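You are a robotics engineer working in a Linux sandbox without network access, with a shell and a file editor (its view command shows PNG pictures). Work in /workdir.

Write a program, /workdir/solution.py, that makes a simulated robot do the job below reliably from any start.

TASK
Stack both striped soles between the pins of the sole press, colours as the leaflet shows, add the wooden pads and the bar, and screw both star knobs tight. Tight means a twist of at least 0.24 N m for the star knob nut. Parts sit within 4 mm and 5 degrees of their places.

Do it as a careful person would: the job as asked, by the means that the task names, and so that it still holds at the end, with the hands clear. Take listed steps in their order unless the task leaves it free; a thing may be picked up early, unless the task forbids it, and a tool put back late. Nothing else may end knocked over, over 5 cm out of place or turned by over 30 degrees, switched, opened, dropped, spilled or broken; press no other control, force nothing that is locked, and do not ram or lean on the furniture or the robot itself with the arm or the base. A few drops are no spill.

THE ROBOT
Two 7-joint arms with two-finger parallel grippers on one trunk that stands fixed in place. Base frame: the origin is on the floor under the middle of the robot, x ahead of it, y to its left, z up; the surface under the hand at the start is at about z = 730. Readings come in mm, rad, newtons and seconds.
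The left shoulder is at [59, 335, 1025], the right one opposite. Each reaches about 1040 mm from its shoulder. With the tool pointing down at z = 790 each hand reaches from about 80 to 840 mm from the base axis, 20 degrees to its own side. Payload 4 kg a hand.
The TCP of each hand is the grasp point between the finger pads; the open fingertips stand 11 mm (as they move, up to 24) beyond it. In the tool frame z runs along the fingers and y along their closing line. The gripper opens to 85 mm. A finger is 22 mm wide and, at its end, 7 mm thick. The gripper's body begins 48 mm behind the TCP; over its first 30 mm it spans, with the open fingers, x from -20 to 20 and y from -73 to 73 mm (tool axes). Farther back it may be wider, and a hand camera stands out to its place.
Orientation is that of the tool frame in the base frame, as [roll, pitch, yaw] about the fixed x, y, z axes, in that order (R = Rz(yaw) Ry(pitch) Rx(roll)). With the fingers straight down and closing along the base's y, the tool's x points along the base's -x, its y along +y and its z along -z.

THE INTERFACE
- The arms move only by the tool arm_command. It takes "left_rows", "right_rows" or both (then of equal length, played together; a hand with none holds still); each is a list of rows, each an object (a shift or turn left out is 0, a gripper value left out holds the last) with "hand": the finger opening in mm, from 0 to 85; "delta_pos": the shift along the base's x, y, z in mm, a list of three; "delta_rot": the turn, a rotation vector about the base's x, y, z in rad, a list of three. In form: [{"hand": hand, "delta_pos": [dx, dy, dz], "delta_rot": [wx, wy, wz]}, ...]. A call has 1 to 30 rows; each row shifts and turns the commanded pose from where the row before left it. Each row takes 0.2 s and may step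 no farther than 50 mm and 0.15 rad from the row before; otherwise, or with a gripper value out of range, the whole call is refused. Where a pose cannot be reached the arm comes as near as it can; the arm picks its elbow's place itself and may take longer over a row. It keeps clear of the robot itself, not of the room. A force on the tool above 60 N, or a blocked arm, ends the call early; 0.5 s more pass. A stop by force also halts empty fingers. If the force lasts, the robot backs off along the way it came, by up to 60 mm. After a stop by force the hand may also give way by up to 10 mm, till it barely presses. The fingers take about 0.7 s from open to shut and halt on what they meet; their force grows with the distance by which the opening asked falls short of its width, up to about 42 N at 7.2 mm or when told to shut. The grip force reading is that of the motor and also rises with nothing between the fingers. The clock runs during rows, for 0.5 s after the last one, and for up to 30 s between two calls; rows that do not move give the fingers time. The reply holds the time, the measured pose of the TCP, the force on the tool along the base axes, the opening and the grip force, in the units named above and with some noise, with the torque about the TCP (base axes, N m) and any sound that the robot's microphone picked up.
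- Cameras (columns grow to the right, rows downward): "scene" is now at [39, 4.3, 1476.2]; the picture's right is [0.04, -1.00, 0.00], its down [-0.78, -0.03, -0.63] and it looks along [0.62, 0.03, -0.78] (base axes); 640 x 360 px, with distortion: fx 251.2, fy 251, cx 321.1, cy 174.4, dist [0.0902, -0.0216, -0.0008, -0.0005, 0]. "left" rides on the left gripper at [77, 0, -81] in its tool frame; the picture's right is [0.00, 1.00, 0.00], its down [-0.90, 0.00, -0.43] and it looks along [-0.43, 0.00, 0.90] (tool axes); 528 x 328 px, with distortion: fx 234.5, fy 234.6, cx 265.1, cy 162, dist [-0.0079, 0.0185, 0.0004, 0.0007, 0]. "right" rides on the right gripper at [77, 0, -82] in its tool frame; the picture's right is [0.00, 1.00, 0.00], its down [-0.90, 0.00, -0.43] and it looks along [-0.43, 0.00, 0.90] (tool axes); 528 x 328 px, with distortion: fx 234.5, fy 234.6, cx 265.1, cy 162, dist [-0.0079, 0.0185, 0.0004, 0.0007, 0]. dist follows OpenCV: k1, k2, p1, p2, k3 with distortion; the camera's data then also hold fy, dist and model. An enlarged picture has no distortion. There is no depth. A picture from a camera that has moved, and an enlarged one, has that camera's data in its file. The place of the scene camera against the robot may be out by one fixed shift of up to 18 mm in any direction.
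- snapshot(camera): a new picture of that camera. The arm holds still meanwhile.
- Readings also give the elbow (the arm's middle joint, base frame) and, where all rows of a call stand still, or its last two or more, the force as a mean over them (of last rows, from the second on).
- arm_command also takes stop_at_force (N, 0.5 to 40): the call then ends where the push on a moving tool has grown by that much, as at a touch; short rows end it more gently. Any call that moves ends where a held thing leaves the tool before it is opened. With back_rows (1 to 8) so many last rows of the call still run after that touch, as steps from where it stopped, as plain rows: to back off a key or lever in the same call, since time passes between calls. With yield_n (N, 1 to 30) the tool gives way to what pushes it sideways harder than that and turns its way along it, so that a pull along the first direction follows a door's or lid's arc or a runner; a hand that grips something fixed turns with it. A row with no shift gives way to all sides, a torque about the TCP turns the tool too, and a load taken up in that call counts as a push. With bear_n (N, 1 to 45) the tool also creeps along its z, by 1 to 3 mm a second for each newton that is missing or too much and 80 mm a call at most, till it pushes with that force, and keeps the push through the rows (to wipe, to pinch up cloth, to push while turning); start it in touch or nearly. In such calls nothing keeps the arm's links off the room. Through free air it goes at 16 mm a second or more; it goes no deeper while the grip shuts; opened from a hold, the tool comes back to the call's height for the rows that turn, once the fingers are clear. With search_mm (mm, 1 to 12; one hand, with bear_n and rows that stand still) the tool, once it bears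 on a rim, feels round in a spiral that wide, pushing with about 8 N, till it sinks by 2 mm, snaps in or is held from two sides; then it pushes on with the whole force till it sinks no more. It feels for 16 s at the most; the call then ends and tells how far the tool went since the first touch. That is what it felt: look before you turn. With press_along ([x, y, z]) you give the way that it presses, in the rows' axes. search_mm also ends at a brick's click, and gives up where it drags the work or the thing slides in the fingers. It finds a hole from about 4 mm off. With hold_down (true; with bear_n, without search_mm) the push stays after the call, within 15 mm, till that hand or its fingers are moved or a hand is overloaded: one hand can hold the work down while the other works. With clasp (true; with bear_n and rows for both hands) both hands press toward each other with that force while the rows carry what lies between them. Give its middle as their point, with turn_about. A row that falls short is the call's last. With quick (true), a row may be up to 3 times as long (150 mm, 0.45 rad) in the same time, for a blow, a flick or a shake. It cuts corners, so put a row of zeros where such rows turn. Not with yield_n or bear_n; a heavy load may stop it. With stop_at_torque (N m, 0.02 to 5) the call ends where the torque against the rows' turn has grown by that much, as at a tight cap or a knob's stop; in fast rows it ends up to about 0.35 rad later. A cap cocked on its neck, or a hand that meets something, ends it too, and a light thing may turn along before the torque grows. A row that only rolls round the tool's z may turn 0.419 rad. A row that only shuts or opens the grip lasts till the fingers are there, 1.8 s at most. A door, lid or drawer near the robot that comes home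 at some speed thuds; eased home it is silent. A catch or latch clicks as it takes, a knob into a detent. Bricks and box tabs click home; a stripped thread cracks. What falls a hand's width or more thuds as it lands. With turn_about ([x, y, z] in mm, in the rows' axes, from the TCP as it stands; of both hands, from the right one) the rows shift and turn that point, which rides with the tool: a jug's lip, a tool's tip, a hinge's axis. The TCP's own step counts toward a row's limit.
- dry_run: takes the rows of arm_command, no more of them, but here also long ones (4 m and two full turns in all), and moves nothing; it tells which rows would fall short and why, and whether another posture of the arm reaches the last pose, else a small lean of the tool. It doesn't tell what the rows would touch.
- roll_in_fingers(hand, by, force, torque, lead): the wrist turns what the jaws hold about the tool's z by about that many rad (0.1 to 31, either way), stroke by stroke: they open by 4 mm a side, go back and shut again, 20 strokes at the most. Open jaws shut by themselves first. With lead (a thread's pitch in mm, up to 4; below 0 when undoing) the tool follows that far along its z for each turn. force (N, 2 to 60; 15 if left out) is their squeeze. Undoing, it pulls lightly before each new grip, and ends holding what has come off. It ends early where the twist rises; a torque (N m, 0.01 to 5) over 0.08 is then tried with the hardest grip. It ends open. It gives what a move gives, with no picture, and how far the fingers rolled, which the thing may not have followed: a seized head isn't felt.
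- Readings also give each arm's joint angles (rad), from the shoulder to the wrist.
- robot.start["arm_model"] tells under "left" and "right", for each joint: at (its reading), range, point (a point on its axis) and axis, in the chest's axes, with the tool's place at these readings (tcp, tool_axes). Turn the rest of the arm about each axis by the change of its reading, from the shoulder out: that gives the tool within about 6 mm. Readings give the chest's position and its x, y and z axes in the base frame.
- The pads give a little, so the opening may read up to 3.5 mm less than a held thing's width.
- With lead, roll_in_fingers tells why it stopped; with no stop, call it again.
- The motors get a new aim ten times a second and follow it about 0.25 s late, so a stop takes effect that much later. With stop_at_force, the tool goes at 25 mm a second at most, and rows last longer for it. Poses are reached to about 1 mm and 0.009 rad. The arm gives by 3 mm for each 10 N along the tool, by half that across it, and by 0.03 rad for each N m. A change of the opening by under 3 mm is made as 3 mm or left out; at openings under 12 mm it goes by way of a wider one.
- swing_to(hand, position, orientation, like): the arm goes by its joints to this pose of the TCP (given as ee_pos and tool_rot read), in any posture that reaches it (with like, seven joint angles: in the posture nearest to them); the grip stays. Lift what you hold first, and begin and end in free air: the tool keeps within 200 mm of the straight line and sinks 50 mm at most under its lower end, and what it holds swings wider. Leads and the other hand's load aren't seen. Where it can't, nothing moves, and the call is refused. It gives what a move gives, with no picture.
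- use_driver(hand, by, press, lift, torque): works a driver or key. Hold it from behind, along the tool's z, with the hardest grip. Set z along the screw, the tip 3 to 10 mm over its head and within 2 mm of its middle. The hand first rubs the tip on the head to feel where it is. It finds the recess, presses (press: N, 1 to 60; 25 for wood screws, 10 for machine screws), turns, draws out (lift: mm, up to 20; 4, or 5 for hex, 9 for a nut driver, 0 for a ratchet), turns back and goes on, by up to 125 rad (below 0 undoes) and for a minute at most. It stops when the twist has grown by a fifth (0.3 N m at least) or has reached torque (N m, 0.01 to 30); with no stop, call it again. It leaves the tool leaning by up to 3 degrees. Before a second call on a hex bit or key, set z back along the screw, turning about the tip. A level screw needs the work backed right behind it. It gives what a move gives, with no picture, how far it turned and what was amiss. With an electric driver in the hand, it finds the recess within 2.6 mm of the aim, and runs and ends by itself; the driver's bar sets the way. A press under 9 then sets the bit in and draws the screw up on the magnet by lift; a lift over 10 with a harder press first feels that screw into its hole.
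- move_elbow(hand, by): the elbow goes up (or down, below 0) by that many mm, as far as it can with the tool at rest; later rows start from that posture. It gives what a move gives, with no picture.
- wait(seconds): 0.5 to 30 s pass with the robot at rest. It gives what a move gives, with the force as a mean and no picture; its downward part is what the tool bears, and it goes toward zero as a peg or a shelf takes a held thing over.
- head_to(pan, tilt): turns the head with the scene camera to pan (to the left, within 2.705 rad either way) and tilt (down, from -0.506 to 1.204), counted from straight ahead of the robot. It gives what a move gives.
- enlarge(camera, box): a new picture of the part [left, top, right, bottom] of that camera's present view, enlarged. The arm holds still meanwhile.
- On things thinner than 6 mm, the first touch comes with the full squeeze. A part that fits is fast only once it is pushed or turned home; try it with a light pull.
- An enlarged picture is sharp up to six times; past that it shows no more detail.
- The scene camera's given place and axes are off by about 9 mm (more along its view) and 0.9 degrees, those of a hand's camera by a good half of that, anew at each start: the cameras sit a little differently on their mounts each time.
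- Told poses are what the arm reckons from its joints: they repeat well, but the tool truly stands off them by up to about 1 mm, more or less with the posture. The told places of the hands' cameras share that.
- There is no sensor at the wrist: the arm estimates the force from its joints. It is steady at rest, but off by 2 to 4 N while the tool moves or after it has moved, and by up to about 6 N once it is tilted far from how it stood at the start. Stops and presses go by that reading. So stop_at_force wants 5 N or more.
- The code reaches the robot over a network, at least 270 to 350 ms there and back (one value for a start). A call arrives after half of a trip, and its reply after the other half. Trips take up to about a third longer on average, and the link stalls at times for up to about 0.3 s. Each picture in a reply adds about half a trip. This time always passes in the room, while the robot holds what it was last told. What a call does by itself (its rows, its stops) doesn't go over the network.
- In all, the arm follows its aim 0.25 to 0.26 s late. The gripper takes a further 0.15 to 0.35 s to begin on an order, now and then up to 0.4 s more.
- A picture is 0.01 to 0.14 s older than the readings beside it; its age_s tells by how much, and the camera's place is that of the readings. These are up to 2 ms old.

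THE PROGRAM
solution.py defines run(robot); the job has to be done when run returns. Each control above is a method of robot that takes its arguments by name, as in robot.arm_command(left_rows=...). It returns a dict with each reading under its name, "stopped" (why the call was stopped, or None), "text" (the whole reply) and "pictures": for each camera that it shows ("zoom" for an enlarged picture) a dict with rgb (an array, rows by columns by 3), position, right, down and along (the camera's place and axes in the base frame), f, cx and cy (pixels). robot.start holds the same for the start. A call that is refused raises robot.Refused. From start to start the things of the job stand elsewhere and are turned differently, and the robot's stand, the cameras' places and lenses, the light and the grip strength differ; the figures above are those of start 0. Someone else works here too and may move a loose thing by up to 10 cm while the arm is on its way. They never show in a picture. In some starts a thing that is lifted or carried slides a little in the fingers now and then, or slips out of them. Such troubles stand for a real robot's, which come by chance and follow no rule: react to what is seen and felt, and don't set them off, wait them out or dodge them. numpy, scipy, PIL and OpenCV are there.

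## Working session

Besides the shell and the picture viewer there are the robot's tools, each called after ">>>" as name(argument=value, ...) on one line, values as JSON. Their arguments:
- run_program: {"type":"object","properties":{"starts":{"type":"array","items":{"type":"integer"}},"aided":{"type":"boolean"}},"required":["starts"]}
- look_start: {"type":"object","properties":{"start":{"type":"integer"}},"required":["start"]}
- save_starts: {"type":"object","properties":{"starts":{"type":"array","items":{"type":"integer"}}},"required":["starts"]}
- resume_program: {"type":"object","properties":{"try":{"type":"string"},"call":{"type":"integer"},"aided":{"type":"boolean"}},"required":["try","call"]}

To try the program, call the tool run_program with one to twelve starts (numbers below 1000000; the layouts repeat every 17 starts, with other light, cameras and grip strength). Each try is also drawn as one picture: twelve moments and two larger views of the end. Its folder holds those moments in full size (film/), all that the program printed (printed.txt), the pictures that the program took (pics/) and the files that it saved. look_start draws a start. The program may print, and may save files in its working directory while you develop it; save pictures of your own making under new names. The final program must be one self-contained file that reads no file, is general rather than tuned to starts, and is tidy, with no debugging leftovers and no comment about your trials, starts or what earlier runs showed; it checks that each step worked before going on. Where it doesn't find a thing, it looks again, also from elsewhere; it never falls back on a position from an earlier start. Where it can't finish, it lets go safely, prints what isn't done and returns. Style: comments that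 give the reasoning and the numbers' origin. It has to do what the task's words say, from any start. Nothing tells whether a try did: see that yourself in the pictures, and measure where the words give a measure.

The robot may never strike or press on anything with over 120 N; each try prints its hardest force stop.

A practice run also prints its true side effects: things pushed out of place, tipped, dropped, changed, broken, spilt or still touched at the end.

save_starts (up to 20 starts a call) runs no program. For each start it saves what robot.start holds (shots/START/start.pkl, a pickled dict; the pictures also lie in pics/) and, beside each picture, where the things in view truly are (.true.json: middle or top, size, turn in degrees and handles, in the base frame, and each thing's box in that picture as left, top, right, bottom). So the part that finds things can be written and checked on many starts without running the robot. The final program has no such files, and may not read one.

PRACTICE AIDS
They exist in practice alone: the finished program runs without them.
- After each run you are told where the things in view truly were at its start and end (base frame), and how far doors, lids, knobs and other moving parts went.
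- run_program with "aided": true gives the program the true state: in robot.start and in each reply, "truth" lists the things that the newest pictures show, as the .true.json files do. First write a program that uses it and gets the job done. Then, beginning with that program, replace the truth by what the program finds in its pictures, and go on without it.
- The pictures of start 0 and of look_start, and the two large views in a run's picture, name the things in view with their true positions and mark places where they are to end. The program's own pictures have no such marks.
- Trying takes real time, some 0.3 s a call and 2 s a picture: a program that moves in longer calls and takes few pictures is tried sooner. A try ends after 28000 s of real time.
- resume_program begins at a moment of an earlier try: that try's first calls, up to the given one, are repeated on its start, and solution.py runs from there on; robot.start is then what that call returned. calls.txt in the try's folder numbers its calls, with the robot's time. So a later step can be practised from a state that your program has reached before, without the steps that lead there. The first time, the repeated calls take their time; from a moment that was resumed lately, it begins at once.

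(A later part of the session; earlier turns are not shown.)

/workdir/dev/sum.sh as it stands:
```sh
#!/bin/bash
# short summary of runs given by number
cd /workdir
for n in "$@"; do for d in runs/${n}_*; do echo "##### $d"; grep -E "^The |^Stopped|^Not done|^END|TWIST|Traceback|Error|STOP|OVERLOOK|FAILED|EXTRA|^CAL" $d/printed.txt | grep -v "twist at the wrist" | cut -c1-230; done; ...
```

```bash
cd /workdir && dev/sum.sh 015 | head -150
```

```text
##### runs/015_start1
   EXTRA call 4 {'taken': ''}
CAL left mount err [ 2.8  0.5  3.7 -5.2  0.9 -3.4] press [649.8 -70.2 742.3] [-0.05, -0.05, -0.23] cpu 5.0 [0.586, 0.658, -0.019, 1.775, 0.115, 0.12, -0.105]
CAL right mount err [  2.1   0.6   2.8 -10.1   4.1  -8.6] press [651.1 -70.9 743.2] [-0.04, -0.14, 0.15] cpu 5.1 [0.442, 0.56, 0.065, 2.016, 0.874, -0.054, -0.873]
The right black layer: it does not go down.
The right black layer: it does not go down.
The right black layer: it does not go down.
   TWIST 0.49 [-0.12, -0.13, 0.04, 0.09, 0.01, 0.05, 0.06, 0.1, 0.1, 0.08, 0.09, 0.31, 0.43, 0.55]
  [409 t1123] look knob FAILED sup 0.51 n13 [593.5 -87.  741.1] [6.66, 1.74, 11.62] err [ 56.1 -15.8  -9.3] true yaw 99.0 tilt 0  | seat [-57.6 100.1 -80.9]
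The knob: it is not where it was.
OVERLOOK [411] knob [539.2 -69.7 749.6] sup 1.00 n4 [538.1 -71.2 749. ] [1.66, -1.6, 26.89] err [ 1.3 -0.8 -1.5] true yaw 99.0 tilt 0 cpu 0.1
   STOP call 424 arm_command stopped in row 7 (right hand): the force on the tool changed by as much as was asked; the commanded pose now lies on the row's line, as far along as the tool got
   EXTRA call 425 {'the right tool went since the first touch': [0.3, 1.3, 0.2]}
The knob: it does not go onto the stud.
   STOP call 430 arm_command stopped in row 27 (right hand): the force on the tool changed by as much as was asked; the commanded pose now lies on the row's line, as far along as the tool got
   STOP call 446 arm_command stopped in row 6 (right hand): the force on the tool changed by as much as was asked; the commanded pose now lies on the row's line, as far along as the tool got
   EXTRA call 447 {'the right tool went since the first touch': [-0.4, 3.7, -1.9]}
The knob: it does not go onto the stud.
   STOP call 468 arm_command stopped in row 7 (right hand): the force on the tool changed by as much as was asked; the commanded pose now lies on the row's line, as far along as the tool got
   EXTRA call 469 {'the right tool went since the first touch': [1.6, 0.6, -0.6]}
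The knob: it does not go onto the stud.
   STOP call 490 arm_command stopped in row 6 (right hand): the force on the tool changed by as much as was asked; the commanded pose now lies on the row's line, as far along as the tool got
   EXTRA call 491 {'the right tool went since the first touch': [0.7, -3.3, -0.6]}
The knob: it does not go onto the stud.
   STOP call 512 arm_command stopped in row 7 (right hand): the force on the tool changed by as much as was asked; the commanded pose now lies on the row's line, as far along as the tool got
   EXTRA call 513 {'the right tool went since the first touch': [3.0, -2.1, -0.5]}
The knob: it does not go onto the stud.
   STOP call 534 arm_command stopped in row 8 (right hand): the force on the tool changed by as much as was asked; the commanded pose now lies on the row's line, as far along as the tool got
   EXTRA call 535 {'the right tool went since the first touch': [2.0, 2.0, -0.8]}
The knob: it does not go onto the stud.
   STOP call 540 arm_command stopped in row 26 (right hand): the force on the tool changed by as much as was asked; the commanded pose now lies on the row's line, as far along as the tool got
   STOP call 556 arm_command stopped in row 8 (right hand): the force on the tool changed by as much as was asked; the commanded pose now lies on the row's line, as far along as the tool got
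   EXTRA call 557 {'the right tool went since the first touch': [3.6, 1.9, -0.8]}
The knob: it does not go onto the stud.
Stopped: the knob failed 8 times.
Not done: knob
END calls 565 t 1549.9 cpu 46.761839739
##### runs/015_start12
   EXTRA call 4 {'taken': ''}
CAL left mount err [ 7.9  2.  -5.1 -0.5  4.2 -2. ] press [ 598.8 -120.4  742.4] [-0.03, 0.06, 0.1] cpu 5.0 [0.7, 0.661, 0.014, 1.815, -0.202, 0.061, 0.202]
CAL right mount err [-0.4 -3.3  0.1  1.2  2.1 -1.8] press [ 600.  -120.3  742.8] [-0.02, 0.04, -0.07] cpu 5.0 [0.368, 0.464, 0.003, 2.239, 0.086, -0.162, -0.079]
   STOP call 64 arm_command stopped in row 3 (right hand): the held thing left the tool; the commanded pose is now the measured one
The right black layer: it does not come along.
The right black layer: it does not go down.
   STOP call 93 arm_command stopped in row 1 (right hand): the force on the tool passed its limit at 60 N (the readings are from after the stop); the commanded pose is now the measured one
The right black layer: the fingers do not hold it.
  [112 t252] hand right black layer FAILED sup 0.72 n31 [ 598.4 -167.7  752.9] [1.8, -3.68, 0.39]   | seat [-1.6  0.2  4.1]
The right black layer: it cannot be made out in the fingers.
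   STOP call 125 arm_command stopped in row 3 (right hand): the held thing left the tool; the commanded pose is now the measured one
The right black layer: it does not come along.
  [142 t316] hand right black layer FAILED sup 0.67 n31 [ 598.7 -168.2  753.3] [1.01, -4.31, -0.44]   | seat [-1.2 -0.3  4.5]
The right black layer: it cannot be made out in the fingers.
The right black layer: the fingers do not hold it.
   STOP call 164 arm_command stopped in row 2 (right hand): the held thing left the tool; the commanded pose is now the measured one
The right black layer: it does not come along.
Stopped: the right black layer failed 8 times.
Not done: right black layer, left orange layer, right orange layer, left white layer, right white layer, left blue layer, right blue layer, left yellow layer, right yellow layer, left pad, right pad, bar, knob, knob
END calls 167 t 367.8 cpu 32.141716342
##### runs/015_start14
   EXTRA call 4 {'taken': ''}
CAL left mount err [ 2.3 -1.   9.6  6.2  7.1 -3.2] press [550.4 -19.9 741.8] [-0.06, -0.07, -0.14] cpu 4.9 [0.616, 0.48, 0.007, 2.15, 0.138, -0.098, -0.12]
CAL right mount err [ 3.5 -4.   2.1 -2.5  4.7  5.4] press [549.4 -19.7 743.5] [-0.0, -0.07, -0.02] cpu 5.0 [0.798, 0.475, 0.312, 2.225, 0.815, -0.204, -0.84]
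The right black layer: the fingers do not hold it.
  [80 t188] hand right black layer FAILED sup 0.72 n31 [550.4 -67.7 751.7] [-1.28, -1.06, -0.18] err [ 0.5 -0.8  2.7] true yaw -90.0 tilt 1  | seat [ 1.  -0.4  2.3]
The right black layer: it cannot be made out in the fingers.
The right black layer: the fingers do not hold it.
The right black layer: the fingers do not hold it.
   STOP call 110 arm_command stopped in row 1 (right hand): the held thing left the tool; the commanded pose is now the measured one
The right black layer: the fingers do not hold it.
The right black layer: the fingers do not hold it.
The right black layer: the fingers do not hold it.
The right black layer: the fingers do not hold it.
Stopped: the right black layer failed 8 times.
Not done: right black layer, left orange layer, right orange layer, left white layer, right white layer, left blue layer, right blue layer, left yellow layer, right yellow layer, left pad, right pad, bar, knob, knob
END calls 140 t 299.3 cpu 31.153127001
##### runs/015_start5
   EXTRA call 4 {'taken': ''}
CAL left mount err [ 0.   3.7 -7.8 -6.1  2.4 -3.2] press [650.4  29.8 742.4] [0.02, -0.09, -0.21] cpu 4.9 [0.499, 0.602, 0.049, 1.976, 0.757, -0.054, -0.757]
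CAL right mount err [ -5.4   3.1 -17.1   6.2  -6.5  12.5] press [649.8  30.8 743.5] [-0.08, -0.04, -0.41] cpu 5.0 [0.527, 0.641, -0.031, 1.901, 0.777, 0.007, -0.756]
The right black layer: it does not go down.
   STOP call 77 arm_command stopped in row 6 (right hand): the held thing left the tool; the commanded pose is now the measured one
OVERLOOK [82] right black layer [649.1 -17.7 769.3] sup 0.84 n4 [651.4 -17.2 749.4] [-0.62, 1.15, -1.85] err [1.4 0.7 1.4] true yaw -91.0 tilt 0 cpu 0.6
The right orange layer: the fingers do not hold it.
The right white layer: the fingers do not hold it.
The right white layer: the fingers do not hold it.
The right white layer: the fingers do not hold it.
The right white layer: the fingers do not hold it.
The right white layer: the fingers do not hold it.
The right white layer: the fingers do not hold it.
The right white layer: the fingers do not hold it.
The right white layer: the fingers do not hold it.
Stopped: the right white layer failed 8 times.
Not done: right white layer, left blue layer, right blue layer, left yellow layer, right yellow layer, left pad, right pad, bar, knob, knob
END calls 229 t 457.6 cpu 35.704308777
```

```bash
cd /workdir && cut -c1-260 runs/015_start1/printed.txt | head -150
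```

```text
   EXTRA call 4 {'taken': ''}
CAL left mount err [ 2.8  0.5  3.7 -5.2  0.9 -3.4] press [649.8 -70.2 742.3] [-0.05, -0.05, -0.23] cpu 5.0 [0.586, 0.658, -0.019, 1.775, 0.115, 0.12, -0.105]
    sup [0.82, 0.25, 0.2, 0.18] [ 0.1  0.   0.1  4.  -0.8  0.4]
    sup [0.95, 0.27, 0.28, 0.37] [-0.2  0.  -0.2 -6.  -1.8  1.1]
    sup [0.84, 0.32, 0.35, 0.32] [ 0.1 -0.  -0.1 -0.3 -0.3 -0.9]
    sup [0.93, 0.23, 0.26, 0.17] [-0.1  0.2  0.  -2.6 -3.6  2. ]
    sup [0.92, 0.28, 0.22, 0.35] [ 0.1  0.  -0.  -1.8 -1.9 -0.4]
    sup [0.88, 0.31, 0.26, 0.22] [-0.1 -0.2  0.3  1.6  9.9 -2.2]
CAL right mount err [  2.1   0.6   2.8 -10.1   4.1  -8.6] press [651.1 -70.9 743.2] [-0.04, -0.14, 0.15] cpu 5.1 [0.442, 0.56, 0.065, 2.016, 0.874, -0.054, -0.873]
    sup [0.88, 0.2, 0.3, 0.18] [ 0.   0.1  0.1 -4.1 -2.5 -0.5]
    sup [0.87, 0.28, 0.25, 0.33] [ 0.8 -0.1  0.6  0.8 -0.  -2.9]
    sup [0.94, 0.3, 0.26, 0.24] [ 0.   0.2 -0.4 -1.  -2.5 -0.1]
    sup [0.95, 0.36, 0.25, 0.36] [-0.1 -0.4 -0.  -1.6 -4.6  1. ]
    sup [0.91, 0.24, 0.43, 0.3] [ 0.1 -0.3 -0.2  6.4 -2.4  0.2]
    sup [0.9, 0.3, 0.34, 0.28] [-1.7  1.5  0.3 -1.5  5.2  1.6]
SURVEY cpu 14.4
    left black layer [773.8 234.4 747.7] [-0.32, 0.65, -7.42] [0.99, 0.99, 0.48, 0.0]
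    right black layer [ 547.5 -394.4  746.6] [0.19, 0.15, 8.19] [1.0, 1.0, 0.81, 0.0]
    left orange layer [607.7 345.9 746.8] [0.15, 0.25, -7.59] [1.0, 1.0, 0.7, 0.53]
    right orange layer [ 733.9 -452.5  751.6] [0.1, 0.63, 7.5] [1.0, 0.99, 0.99, 0.56]
    left white layer [761.9 147.4 747.8] [-1.25, 0.62, -7.47] [1.0, 0.99, 0.52, 0.52]
    right white layer [ 533.6 -306.5  747.9] [-0.1, 0.01, 8.23] [1.0, 1.0, 0.57, 0.47]
    left blue layer [582.7 171.7 746.7] [0.97, -1.08, -7.91] [1.0, 1.0, 0.9, 0.47]
    right blue layer [ 724.9 -367.6  747.8] [0.19, 0.21, 8.11] [1.0, 1.0, 0.68, 0.5]
    left yellow layer [784.6 320.8 748.2] [0.21, 0.15, -7.57] [1.0, 1.0, 1.0, 0.5]
    right yellow layer [ 560.3 -481.7  746.6] [0.1, 0.07, 8.25] [1.0, 1.0, 0.68, 0.5]
    left pad [597.  259.5 753.3] [1.02, -0.51, -8.08] [0.99, 0.99, 0.71, 0.41]
    right pad [ 714.2 -281.5  753.5] [-0.43, -0.27, 8.55] [0.97, 0.97, 0.43, 0.35]
    bar [784.  -55.7 742.2] [0.48, 1.02, -7.73] [0.79, 0.45, 0.0, 0.0]
    knob [ 475.6 -177.5  750.4] [0.69, 0.53, 10.06] [0.98, 0.97, 0.97, 0.45, 0.44, 0.43]
    knob [539.2 -69.7 749.6] [0.54, 0.3, 27.95] [0.98, 0.97, 0.97, 0.45, 0.44, 0.43]
== left black layer at call 35 t 86
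GRIP left black layer left hold [-25.2   3.2  19.3] [-0.0, 0.0, 3.78] roll [0. 0. 0.] cpu 0.0 [-0.436, 0.187, 0.07, 1.843, -0.019, 1.107, 0.122]
      free [772.4 234.6 745.9] [-0.74, 1.41, -8.17] 0.79
  [37 t106] look left black layer sup 0.78 n15 [772.2 234.7 748.3] [0.0, -0.0, -7.95] err [ 0.2 -0.3  0.3] true yaw 82.0 tilt 180  | seat [121.2 257.8   0.1]
      free [772.  234.6 747.3] [0.2, 0.11, -7.95] 0.99
  [39 t110] look left black layer sup 0.89 n3 [772.6 234.7 748.3] [-0.0, -0.0, -7.77] err [ 0.6 -0.3  0.3] true yaw 82.0 tilt 180  | seat [121.6 257.7   0.1]
  [45 t124] hand left black layer sup 0.95 n2 [649.  -21.5 839.7] [-0.75, -0.52, 0.28] err [-0.   2.4  0.7] true yaw 90.0 tilt 179 | hold [-24.4   2.9  20.8] [1.14, 0.58, 3.49] gap 33.8 | seat [-1.   0.9 91.4]
  [47 t128] hand left black layer sup 0.84 n2 [650.3 -22.4 795.8] [0.18, -0.54, -0.19] err [0.4 2.6 0.8] true yaw 90.0 tilt 179 | hold [-24.4   2.9  20.6] [0.83, 0.68, 3.47] gap 33.8 | seat [ 0.4  0.1 47.6]
  [49 t133] hand left black layer sup 0.80 n32 [650.  -22.2 749.4] [-1.11, -1.46, -0.31] err [0.1 2.8 1.4] true yaw 89.0 tilt 180 | hold [-23.7   2.5  20.6] [2.05, 2.02, 3.65] gap 33.8 | seat [-0.   0.4  1.2]
      free [650.6 -23.9 747.1] [1.4, 0.77, 0.06] 0.93
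  [53 t140] look left black layer sup 0.93 n3 [650.3 -23.8 748.3] [0.0, 0.0, 0.21] err [ 0.3 -0.8  0.3] true yaw 90.0 tilt 180  | seat [ 0.3 -1.2  0. ]
== right black layer at call 53 t 140
GRIP right black layer right hold [-25.2  -3.2  19.3] [-0.0, 0.0, -3.78] roll [ 0.  0. -0.] cpu 0.0 [-1.162, 0.29, -0.846, 1.813, 0.234, 1.145, -0.162]
      free [ 546.8 -395.2  747.9] [-0.66, -0.17, 8.64] 0.83
  [57 t149] look right black layer sup 0.83 n3 [ 547.  -395.3  749.2] [0.0, -0.0, 8.69] err [ 1.  -1.3  1.2] true yaw -81.0 tilt 0  | seat [-105.  -276.5    0. ]
      free [ 546.7 -395.   748.6] [0.18, -0.18, 8.81] 0.97
  [59 t152] look right black layer sup 0.96 n3 [ 547.2 -394.9  749.2] [0.0, -0.01, 8.91] err [ 1.2 -0.9  1.2] true yaw -81.0 tilt 0  | seat [-104.8 -276.1    0. ]
  [65 t166] hand right black layer sup 0.99 n2 [ 651.2 -117.7  839.9] [0.14, -1.23, 0.66] err [ 1.3 -0.7  1.9] true yaw -89.0 tilt 0 | hold [-24.6  -2.9  20.2] [-0.43, 0.94, -3.99] gap 33.5 | seat [ 0.2  0.7 90.7]
  [67 t169] hand right black layer sup 0.91 n2 [ 651.  -119.7  796.6] [-0.1, -0.12, -0.16] err [ 1.  -0.7  1.6] true yaw -90.0 tilt 1 | hold [-24.7  -3.   20.2] [-0.2, 0.93, -4.18] gap 33.5 | seat [-0.2 -1.3 47.4]
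  [69 t171] hand right black layer sup 0.91 n2 [ 651.  -118.1  796. ] [-0.1, -0.15, 0.41] err [ 1.  -1.1  2. ] true yaw -90.0 tilt 1 | hold [-24.7  -3.   20.1] [-0.21, 0.98, -4.23] gap 33.5 | seat [-0.1  0.3 46.8]
  [71 t176] hand right black layer sup 0.80 n32 [ 650.8 -118.2  753.6] [-0.69, -3.24, 0.01] err [ 1.  -0.2  4.6] true yaw -90.0 tilt 1 | hold [-23.1  -3.4  18.2] [0.3, 4.0, -4.33] gap 33.5 | seat [-0.4  0.3  4.4]
The right black layer: it does not go down.
GRIP right black layer right hold [-25.2  -3.2  19.3] [-0.0, 0.0, -3.78] roll [ 0.  0. -0.] cpu 0.0 [-0.63, 0.721, -0.764, 1.684, 0.586, 0.979, -0.26]
      free [ 547.3 -396.6  747.6] [0.01, 0.23, 9.13] 0.82
  [79 t199] look right black layer sup 0.84 n3 [ 547.4 -396.6  749.2] [0.0, -0.0, 9.18] err [ 0.4 -1.6  1.2] true yaw -81.0 tilt 0  | seat [-104.6 -277.9    0. ]
      free [ 547.5 -396.2  748.3] [0.03, -0.21, 9.27] 0.96
  [81 t201] look right black layer sup 0.92 n3 [ 548.2 -396.1  749.2] [0.0, -0.01, 9.38] err [ 1.2 -1.1  1.2] true yaw -81.0 tilt 0  | seat [-103.7 -277.4    0. ]
  [87 t215] hand right black layer sup 0.98 n2 [ 649.8 -118.3  840.7] [-0.71, -1.08, 0.25] err [ 0.8 -0.4  1.7] true yaw -90.0 tilt 1 | hold [-24.   -3.3  20.4] [0.52, 0.85, -3.9] gap 33.1 | seat [-1.3  0.1 91.5]
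  [89 t219] hand right black layer sup 0.93 n2 [ 651.8 -118.5  796.2] [-0.14, -0.48, 0.5] err [ 1.9 -0.5  2.2] true yaw -90.0 tilt 0 | hold [-24.2  -3.3  20.3] [0.46, 0.84, -4.11] gap 33.1 | seat [ 0.7 -0.  47. ]
  [91 t224] hand right black layer sup 0.79 n32 [ 650.9 -118.2  754.2] [-2.28, -3.92, -0.11] err [ 0.1 -0.3  6.2] true yaw -91.0 tilt 0 | hold [-21.9  -4.4  17.7] [2.53, 4.88, -3.88] gap 33.1 | seat [-0.4  0.3  5. ]
The right black layer: it does not go down.
GRIP right black layer right hold [-25.2  -3.2  19.3] [-0.0, 0.0, -3.78] roll [ 0.  0. -0.] cpu 0.0 [-0.63, 0.728, -0.768, 1.674, 0.59, 0.988, -0.248]
      free [ 548.7 -396.8  747.7] [-0.43, 0.14, 9.24] 0.83
  [99 t247] look right black layer sup 0.82 n3 [ 548.9 -396.9  749.2] [0.0, -0.0, 9.28] err [ 0.9 -0.9  1.2] true yaw -81.0 tilt 0  | seat [-103.1 -278.1    0. ]
      free [ 548.8 -396.7  748.5] [0.31, -0.19, 9.37] 0.94
  [101 t249] look right black layer sup 0.93 n3 [ 549.4 -396.5  749.2] [0.0, -0.01, 9.47] err [ 1.4 -0.5  1.2] true yaw -81.0 tilt 0  | seat [-102.6 -277.8    0. ]
  [107 t263] hand right black layer sup 0.99 n2 [ 649.  -118.   841.7] [-0.05, -0.72, 0.43] err [ 1.1 -1.   1.7] true yaw -90.0 tilt 0 | hold [-24.2  -3.2  19.6] [0.24, 0.74, -4.02] gap 33.1 | seat [-2.   0.4 92.6]
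  [109 t267] hand right black layer sup 0.94 n2 [ 651.4 -118.1  796.7] [-0.61, -0.44, 0.1] err [ 1.4 -1.1  1.7] true yaw -90.0 tilt 1 | hold [-24.2  -3.4  19.4] [0.85, 0.97, -4.17] gap 33.1 | seat [ 0.3  0.4 47.5]
  [111 t272] hand right black layer sup 0.69 n32 [ 651.2 -118.   755. ] [-1.35, -4.77, -0.72] err [ 0.4 -1.1  7. ] true yaw -90.0 tilt 1 | hold [-22.5  -3.6  16.2] [1.92, 5.69, -3.3] gap 33.1 | seat [-0.   0.4  5.8]
The right black layer: it does not go down.
GRIP right black layer right hold [-25.2  -3.2  19.3] [-0.0, 0.0, -3.78] roll [ 0.  0. -0.] cpu 0.0 [-0.641, 0.728, -0.777, 1.681, 0.597, 0.974, -0.246]
      free [ 550.5 -397.3  747.6] [1.38, 0.1, 9.65] 0.82
  [119 t295] look right black layer sup 0.82 n3 [ 550.6 -397.2  749.2] [0.0, -0.0, 9.69] err [ 0.6 -1.2  1.2] true yaw -81.0 tilt 0  | seat [-101.3 -278.5    0. ]
      free [ 550.4 -396.9  748.5] [0.5, -0.2, 9.73] 0.95
  [121 t298] look right black layer sup 0.96 n3 [ 551.  -396.7  749.2] [0.0, -0.01, 9.81] err [ 1.  -0.7  1.2] true yaw -81.0 tilt 0  | seat [-101. -278.    0.]
  [127 t311] hand right black layer sup 0.98 n2 [ 649.6 -117.3  840.3] [-0.41, -1.16, 0.29] err [ 0.7 -0.3  1.3] true yaw -90.0 tilt 0 | hold [-23.7  -3.2  20.6] [0.33, 0.85, -3.74] gap 33.5 | seat [-1.4  1.1 91.1]
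  [129 t314] hand right black layer sup 0.91 n2 [ 650.7 -118.4  796. ] [-0.32, -0.16, 0.03] err [ 0.7 -0.4  2. ] true yaw -91.0 tilt 1 | hold [-23.8  -3.3  20.6] [0.53, 0.84, -3.92] gap 33.5 | seat [-0.5  0.  46.8]
  [131 t320] hand right black layer sup 0.74 n32 [ 650.9 -118.2  753.4] [-1.72, -2.76, 0.49] err [ 1.1 -0.3  4.4] true yaw -90.0 tilt 1 | hold [-22.9  -4.3  18.4] [2.14, 3.46, -3.95] gap 33.5 | seat [-0.3  0.3  4.2]
      free [ 651.1 -119.1  748.1] [3.17, 0.37, 0.03] 0.85
  [135 t327] look right black layer sup 0.81 n3 [ 651.2 -118.9  749.2] [0.0, -0.0, 0.01] err [ 1.2 -0.9  1.2] true yaw -90.0 tilt 0  | seat [-0.1 -0.5 -0. ]
== left orange layer at call 135 t 327
GRIP left orange layer left hold [-25.2   3.2  19.3] [-0.0, 0.0, 3.78] roll [0. 0. 0.] cpu 0.0 [-0.349, 0.188, 0.175, 1.841, -0.038, 1.119, 0.143]
      free [605.6 345.7 747.7] [0.15, -0.61, -7.97] 1.00
  [139 t335] look left orange layer sup 1.00 n3 [605.8 345.6 748.3] [-0.0, -0.0, -8.0] err [ 0.8 -0.4  0.3] true yaw 82.0 tilt 180  | seat [-45.7 368.   -5.6]
      free [605.7 345.5 748. ] [-0.22, -0.14, -7.92] 1.00
  [141 t338] look left orange layer sup 1.00 n3 [605.9 345.4 748.3] [-0.0, -0.01, -7.95] err [ 0.9 -0.6  0.3] true yaw 82.0 tilt 180  | seat [-45.7 367.8  -5.6]
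  [147 t353] hand left orange layer sup 0.95 n2 [649.2 -23.6 841. ] [-0.66, -0.84, -0.65] err [0.2 0.4 1. ] true yaw 90.0 tilt 180 | hold [-24.4   3.1  19.8] [0.74, 0.83, 3.98] gap 33.5 | seat [-0.8 -1.1 86.8]
  [149 t356] hand left orange layer sup 0.93 n2 [650.6 -22.6 795.6] [0.38, -0.23, -0.3] err [ 0.6 -0.6  0.6] true yaw 90.0 tilt 179 | hold [-24.5   3.3  19.8] [0.26, 0.92, 4.12] gap 33.5 | seat [ 0.6 -0.1 41.3]
  [151 t361] hand left orange layer sup 0.94 n2 [650.8 -22.9 755.7] [0.48, -0.38, -0.49] err [-0.2  0.1  0.7] true yaw 90.0 tilt 180 | hold [-24.5   3.5  19.5] [-0.34, 1.06, 4.31] gap 33.5 | seat [ 0.8 -0.3  1.4]
  [155 t367] look left orange layer sup 0.99 n2 [650.5 -22.8 753.9] [0.94, -0.12, 0.05] err [ 0.5  0.2 -0.1] true yaw 90.0 tilt 180  | seat [ 0.5 -0.2 -0.3]
== right orange layer at call 155 t 367
GRIP right orange layer right hold [-25.2  -3.2  19.3] [-0.0, 0.0, -3.78] roll [ 0.  0. -0.] cpu 0.0 [-1.127, 0.29, -0.801, 1.81, 0.222, 1.143, -0.145]
      free [ 738.2 -456.2  748.8] [-0.63, -0.7, 8.58] 1.00
  [159 t377] look right orange layer sup 1.00 n3 [ 738.4 -456.2  749.2] [0.0, -0.0, 8.65] err [ 1.4 -1.2  1.2] true yaw -81.0 tilt 0  | seat [  86.3 -338.    -6.5]
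      free [ 738.2 -456.2  749.2] [-0.07, -0.13, 8.72] 1.00
  [161 t380] look right orange layer sup 1.00 n3 [ 738.3 -456.2  749.2] [0.0, -0.0, 8.75] err [ 1.3 -1.2  1.2] true yaw -81.0 tilt 0  | seat [  86.2 -337.9   -6.5]
  [167 t395] hand right orange layer sup 0.98 n2 [ 649.8 -118.5  843. ] [-0.81, -1.78, 0.34] err [ 0.9 -1.6  2.1] true yaw -90.0 tilt 1 | hold [-24.5  -3.3  18.8] [0.67, 1.56, -4.13] gap 33.5 | seat [-1.3 -0.1 87.9]
  [169 t398] hand right orange layer sup 0.98 n2 [ 651.9 -118.   795.8] [0.03, 0.1, 0.68] err [ 0.9 -1.   1.8] true yaw -90.0 tilt 1 | hold [-24.7  -3.1  19. ] [0.35, 1.29, -4.43] gap 33.5 | seat [ 0.7  0.4 40.6]
  [171 t400] hand right orange layer sup 1.00 n2 [ 651.1 -118.4  796.2] [-0.21, -0.34, -0.06] err [ 1.2 -1.4  2.2] true yaw -90.0 tilt 1 | hold [-24.8  -3.2  19. ] [0.59, 1.25, -4.52] gap 33.5 | seat [-0.   0.1 41. ]
  [173 t405] hand right orange layer sup 1.00 n2 [ 651.3 -118.1  756.7] [0.11, -0.58, 0.32] err [ 1.4 -1.1  2.7] true yaw -90.0 tilt 0 | hold [-24.7  -3.1  18.8] [0.29, 1.83, -4.45] gap 33.5 | seat [0.1 0.3 1.5]
  [177 t411] look right orange layer sup 0.99 n2 [ 651.4 -118.   754.7] [0.33, -0.35, 0.14] err [ 1.4 -0.9  0.7] true yaw -90.0 tilt 0  | seat [ 0.1  0.5 -0.5]
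== left white layer at call 177 t 411
GRIP left white layer left hold [-25.2   3.2  19.3] [-0.0, 0.0, 3.78] roll [0. 0. 0.] cpu 0.0 [-0.258, 0.188, 0.283, 1.841, -0.059, 1.119, 0.157]
      free [760.1 147.1 748. ] [-0.99, -0.23, -7.88] 1.00
  [181 t421] look left white layer sup 1.00 n3 [760.3 147.  748.3] [-0.0, -0.0, -7.91] err [0.3 0.  0.3] true yaw 82.0 tilt 180  | seat [109.6 170.  -11.9]
      free [760.4 147.  748.1] [-0.08, 0.03, -7.88] 1.00
  [183 t424] look left white layer sup 1.00 n3 [760.5 147.  748.3] [0.0, -0.0, -7.87] err [ 0.5 -0.   0.3] true yaw 82.0 tilt 180  | seat [109.7 170.  -11.9]
  [189 t437] hand left white layer sup 0.81 n2 [649.7 -23.2 841.5] [-0.02, -1.1, -0.98] err [-0.2 -0.2  1.5] true yaw 89.0 tilt 180 | hold [-25.1   3.5  19.6] [-0.09, 0.93, 4.44] gap 33.5 | seat [-0.2 -0.7 81.3]
  [191 t441] hand left white layer sup 0.91 n2 [651.1 -22.3 795.3] [-0.41, -0.54, -0.19] err [ 0.1 -0.4  1.3] true yaw 90.0 tilt 180 | hold [-25.1   3.1  19.7] [0.36, 0.97, 4.64] gap 33.5 | seat [ 1.1  0.2 35.1]
  [193 t443] hand left white layer sup 0.87 n2 [650.  -22.4 795.2] [0.49, -0.1, -0.11] err [-0.  -0.4  1.2] true yaw 90.0 tilt 179 | hold [-25.2   3.4  19.6] [-0.03, 1.01, 4.57] gap 33.5 | seat [ 0.   0.1 35. ]
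  [195 t447] hand left white layer sup 0.94 n2 [649.7 -23.3 761.2] [-0.38, -0.85, -0.42] err [-0.2 -0.3  1.2] true yaw 90.0 tilt 180 | hold [-24.7   3.1  19.7] [0.61, 1.74, 4.49] gap 33.5 | seat [-0.3 -0.7  1. ]
  [199 t453] look left white layer sup 1.00 n2 [649.8 -22.8 760.2] [0.52, -0.14, -0.11] err [-0.2  0.2  0.2] true yaw 90.0 tilt 180  | seat [-0.2 -0.3 -0. ]
== right white layer at call 199 t 453
GRIP right white layer right hold [-25.2  -3.2  19.3] [-0.0, 0.0, -3.78] roll [ 0.  0. -0.] cpu 0.0 [-1.105, 0.267, -0.75, 1.82, 0.19, 1.129, -0.11]
      free [ 533.8 -307.9  748. ] [-0.67, -0.52, 8.76] 1.00
  [203 t463] look right white layer sup 1.00 n3 [ 533.9 -307.9  749.2] [0.0, -0.0, 8.72] err [ 0.9 -0.9  1.2] true yaw -81.0 tilt 0  | seat [-117.8 -189.1  -11.9]
      free [ 534.  -307.5  748.7] [-0.12, -0.22, 8.76] 1.00
  [205 t465] look right white layer sup 1.00 n3 [ 534.3 -307.5  749.2] [-0.0, -0.01, 8.79] err [ 1.3 -0.5  1.2] true yaw -81.0 tilt 0  | seat [-117.4 -188.7  -11.9]
  [211 t479] hand right white layer sup 0.94 n2 [ 650.  -117.6  840.9] [-1.21, -1.5, 0.99] err [ 1.  -0.6  1.9] true yaw -90.0 tilt 1 | hold [-24.6  -3.5  20.3] [1.09, 1.06, -4.77] gap 33.1 | seat [-1.1  0.8 79.7]
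  [213 t482] hand right white layer sup 0.98 n2 [ 651.4 -118.9  795.9] [0.6, 0.02, -0.18] err [ 1.4 -0.9  1.9] true yaw -91.0 tilt 1 | hold [-24.7  -3.1  20.3] [0.26, 0.97, -4.62] gap 33.1 | seat [ 0.3 -0.5 34.7]
  [215 t484] hand right white layer sup 0.97 n2 [ 651.4 -118.6  796. ] [-0.26, 0.03, 0.26] err [ 1.4 -0.6  2. ] true yaw -90.0 tilt 1 | hold [-24.7  -3.3  20.3] [0.62, 0.96, -4.54] gap 33.1 | seat [ 0.3 -0.2 34.8]
  [217 t488] hand right white layer sup 0.96 n2 [ 651.3 -117.9  762.3] [0.63, -0.88, 0.13] err [ 1.3 -0.9  2.3] true yaw -90.0 tilt 1 | hold [-24.5  -3.2  20.3] [0.21, 1.36, -4.42] gap 33.1 | seat [0.1 0.5 1.1]
  [221 t494] look right white layer sup 1.00 n2 [ 651.4 -118.3  761.3] [0.34, -0.29, -0.27] err [ 1.4 -1.3  1.3] true yaw -90.0 tilt 0  | seat [0.2 0.2 0.1]
== left blue layer at call 221 t 494
GRIP left blue layer left hold [-25.2   3.2  19.3] [-0.0, 0.0, 3.78] roll [0. 0. 0.] cpu 0.0 [-0.225, 0.192, 0.323, 1.845, -0.072, 1.121, 0.176]
      free [581.5 171.2 747.9] [1.39, -0.84, -7.96] 1.00
  [225 t504] look left blue layer sup 1.00 n3 [581.8 171.3 748.3] [-0.0, -0.0, -8.0] err [-0.2  0.3  0.3] true yaw 82.0 tilt 180  | seat [-69.  193.5 -17.7]
      free [582.1 171.1 748. ] [0.51, -0.15, -7.96] 1.00
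  [227 t506] look left blue layer sup 1.00 n3 [582.3 171.2 748.3] [0.0, -0.0, -7.96] err [0.3 0.2 0.3] true yaw 82.0 tilt 180  | seat [-68.5 193.5 -17.7]
  [233 t520] hand left blue layer sup 0.94 n2 [650.5 -22.1 838.9] [-1.81, 1.04, -0.57] err [-0.5 -0.2  1.9] true yaw 89.0 tilt 178 | hold [-25.3   2.6  20.8] [1.88, -0.99, 4.22] gap 33.1 | seat [ 0.6  0.4 72.7]
  [235 t523] hand left blue layer sup 0.92 n2 [649.5 -22.4 794.6] [0.22, 0.19, -0.09] err [-0.5 -0.4  1.6] true yaw 90.0 tilt 178 | hold [-25.3   2.8  20.9] [1.43, -1.14, 4.18] gap 33.1 | seat [-0.5  0.1 28.4]
  [237 t527] hand left blue layer sup 0.91 n2 [650.8 -22.9 767.5] [-0.17, -1.14, -0.21] err [-0.2  0.1  1.5] true yaw 90.0 tilt 179 | hold [-25.3   2.5  20.9] [1.77, -0.47, 4.29] gap 33.1 | seat [ 0.8 -0.4  1.2]
  [241 t533] look left blue layer sup 0.99 n2 [650.  -23.2 766. ] [-0.04, -0.06, -0.52] err [ 0.  -0.2 -0. ] true yaw 90.0 tilt 180  | seat [ 0.  -0.7 -0.3]
== right blue layer at call 241 t 533
GRIP right blue layer right hold [-25.2  -3.2  19.3] [-0.0, 0.0, -3.78] roll [ 0.  0. -0.] cpu 0.0 [-1.051, 0.271, -0.702, 1.812, 0.192, 1.136, -0.119]
      free [ 725.3 -369.3  748. ] [0.82, -0.37, 8.68] 1.00
  [245 t543] look right blue layer sup 1.00 n3 [ 725.5 -369.3  749.2] [0.0, -0.0, 8.7] err [ 1.5 -2.3  1.2] true yaw -81.0 tilt 0  | seat [  73.6 -251.   -18.4]
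      free [ 725.3 -368.8  748.9] [0.33, -0.13, 8.73] 1.00
  [247 t546] look right blue layer sup 1.00 n3 [ 725.5 -368.7  749.2] [0.0, -0.01, 8.76] err [ 1.5 -1.7  1.2] true yaw -81.0 tilt 0  | seat [  73.6 -250.4  -18.4]
  [253 t560] hand right blue layer sup 0.98 n2 [ 650.2 -118.1  842.9] [-1.24, -1.11, 1.26] err [ 1.3 -1.2  1.9] true yaw -89.0 tilt 0 | hold [-24.9  -3.5  18.9] [1.26, 1.16, -4.72] gap 33.1 | seat [-0.8  0.3 75.7]
  [255 t564] hand right blue layer sup 0.94 n2 [ 650.5 -118.3  795.9] [0.23, -0.45, 0.11] err [ 1.5 -0.3  1.9] true yaw -90.0 tilt 1 | hold [-24.7  -3.2  19.1] [0.69, 1.16, -4.67] gap 33.1 | seat [-0.7  0.1 28.7]
  [257 t567] hand right blue layer sup 0.99 n2 [ 652.1 -118.4  767.9] [0.12, -1.05, -0.14] err [ 1.1 -0.4  1.9] true yaw -91.0 tilt 0 | hold [-24.5  -3.3  18.9] [0.72, 2.15, -4.43] gap 33.1 | seat [0.9 0.1 0.7]
  [261 t574] look right blue layer sup 0.99 n2 [ 652.1 -118.3  766.6] [0.52, -0.17, 0.08] err [ 1.1 -1.3  0.6] true yaw -90.0 tilt 0  | seat [ 0.9  0.2 -0.6]
== left yellow layer at call 261 t 574
GRIP left yellow layer left hold [-25.2   3.2  19.3] [-0.0, 0.0, 3.78] roll [0. 0. 0.] cpu 0.0 [-0.168, 0.195, 0.396, 1.841, -0.089, 1.127, 0.199]
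      free [783.9 321.6 748.2] [0.5, -0.52, -7.82] 1.00
  [265 t583] look left yellow layer sup 1.00 n3 [784.  321.6 748.3] [-0.0, -0.0, -7.86] err [ 0.  -0.4  0.3] true yaw 82.0 tilt 180  | seat [132.6 344.7 -23.8]
      free [784.1 321.4 748.3] [0.08, 0.02, -7.89] 1.00
  [267 t586] look left yellow layer sup 1.00 n3 [784.1 321.4 748.3] [0.0, 0.0, -7.89] err [ 0.1 -0.6  0.3] true yaw 82.0 tilt 180  | seat [132.7 344.5 -23.8]
```

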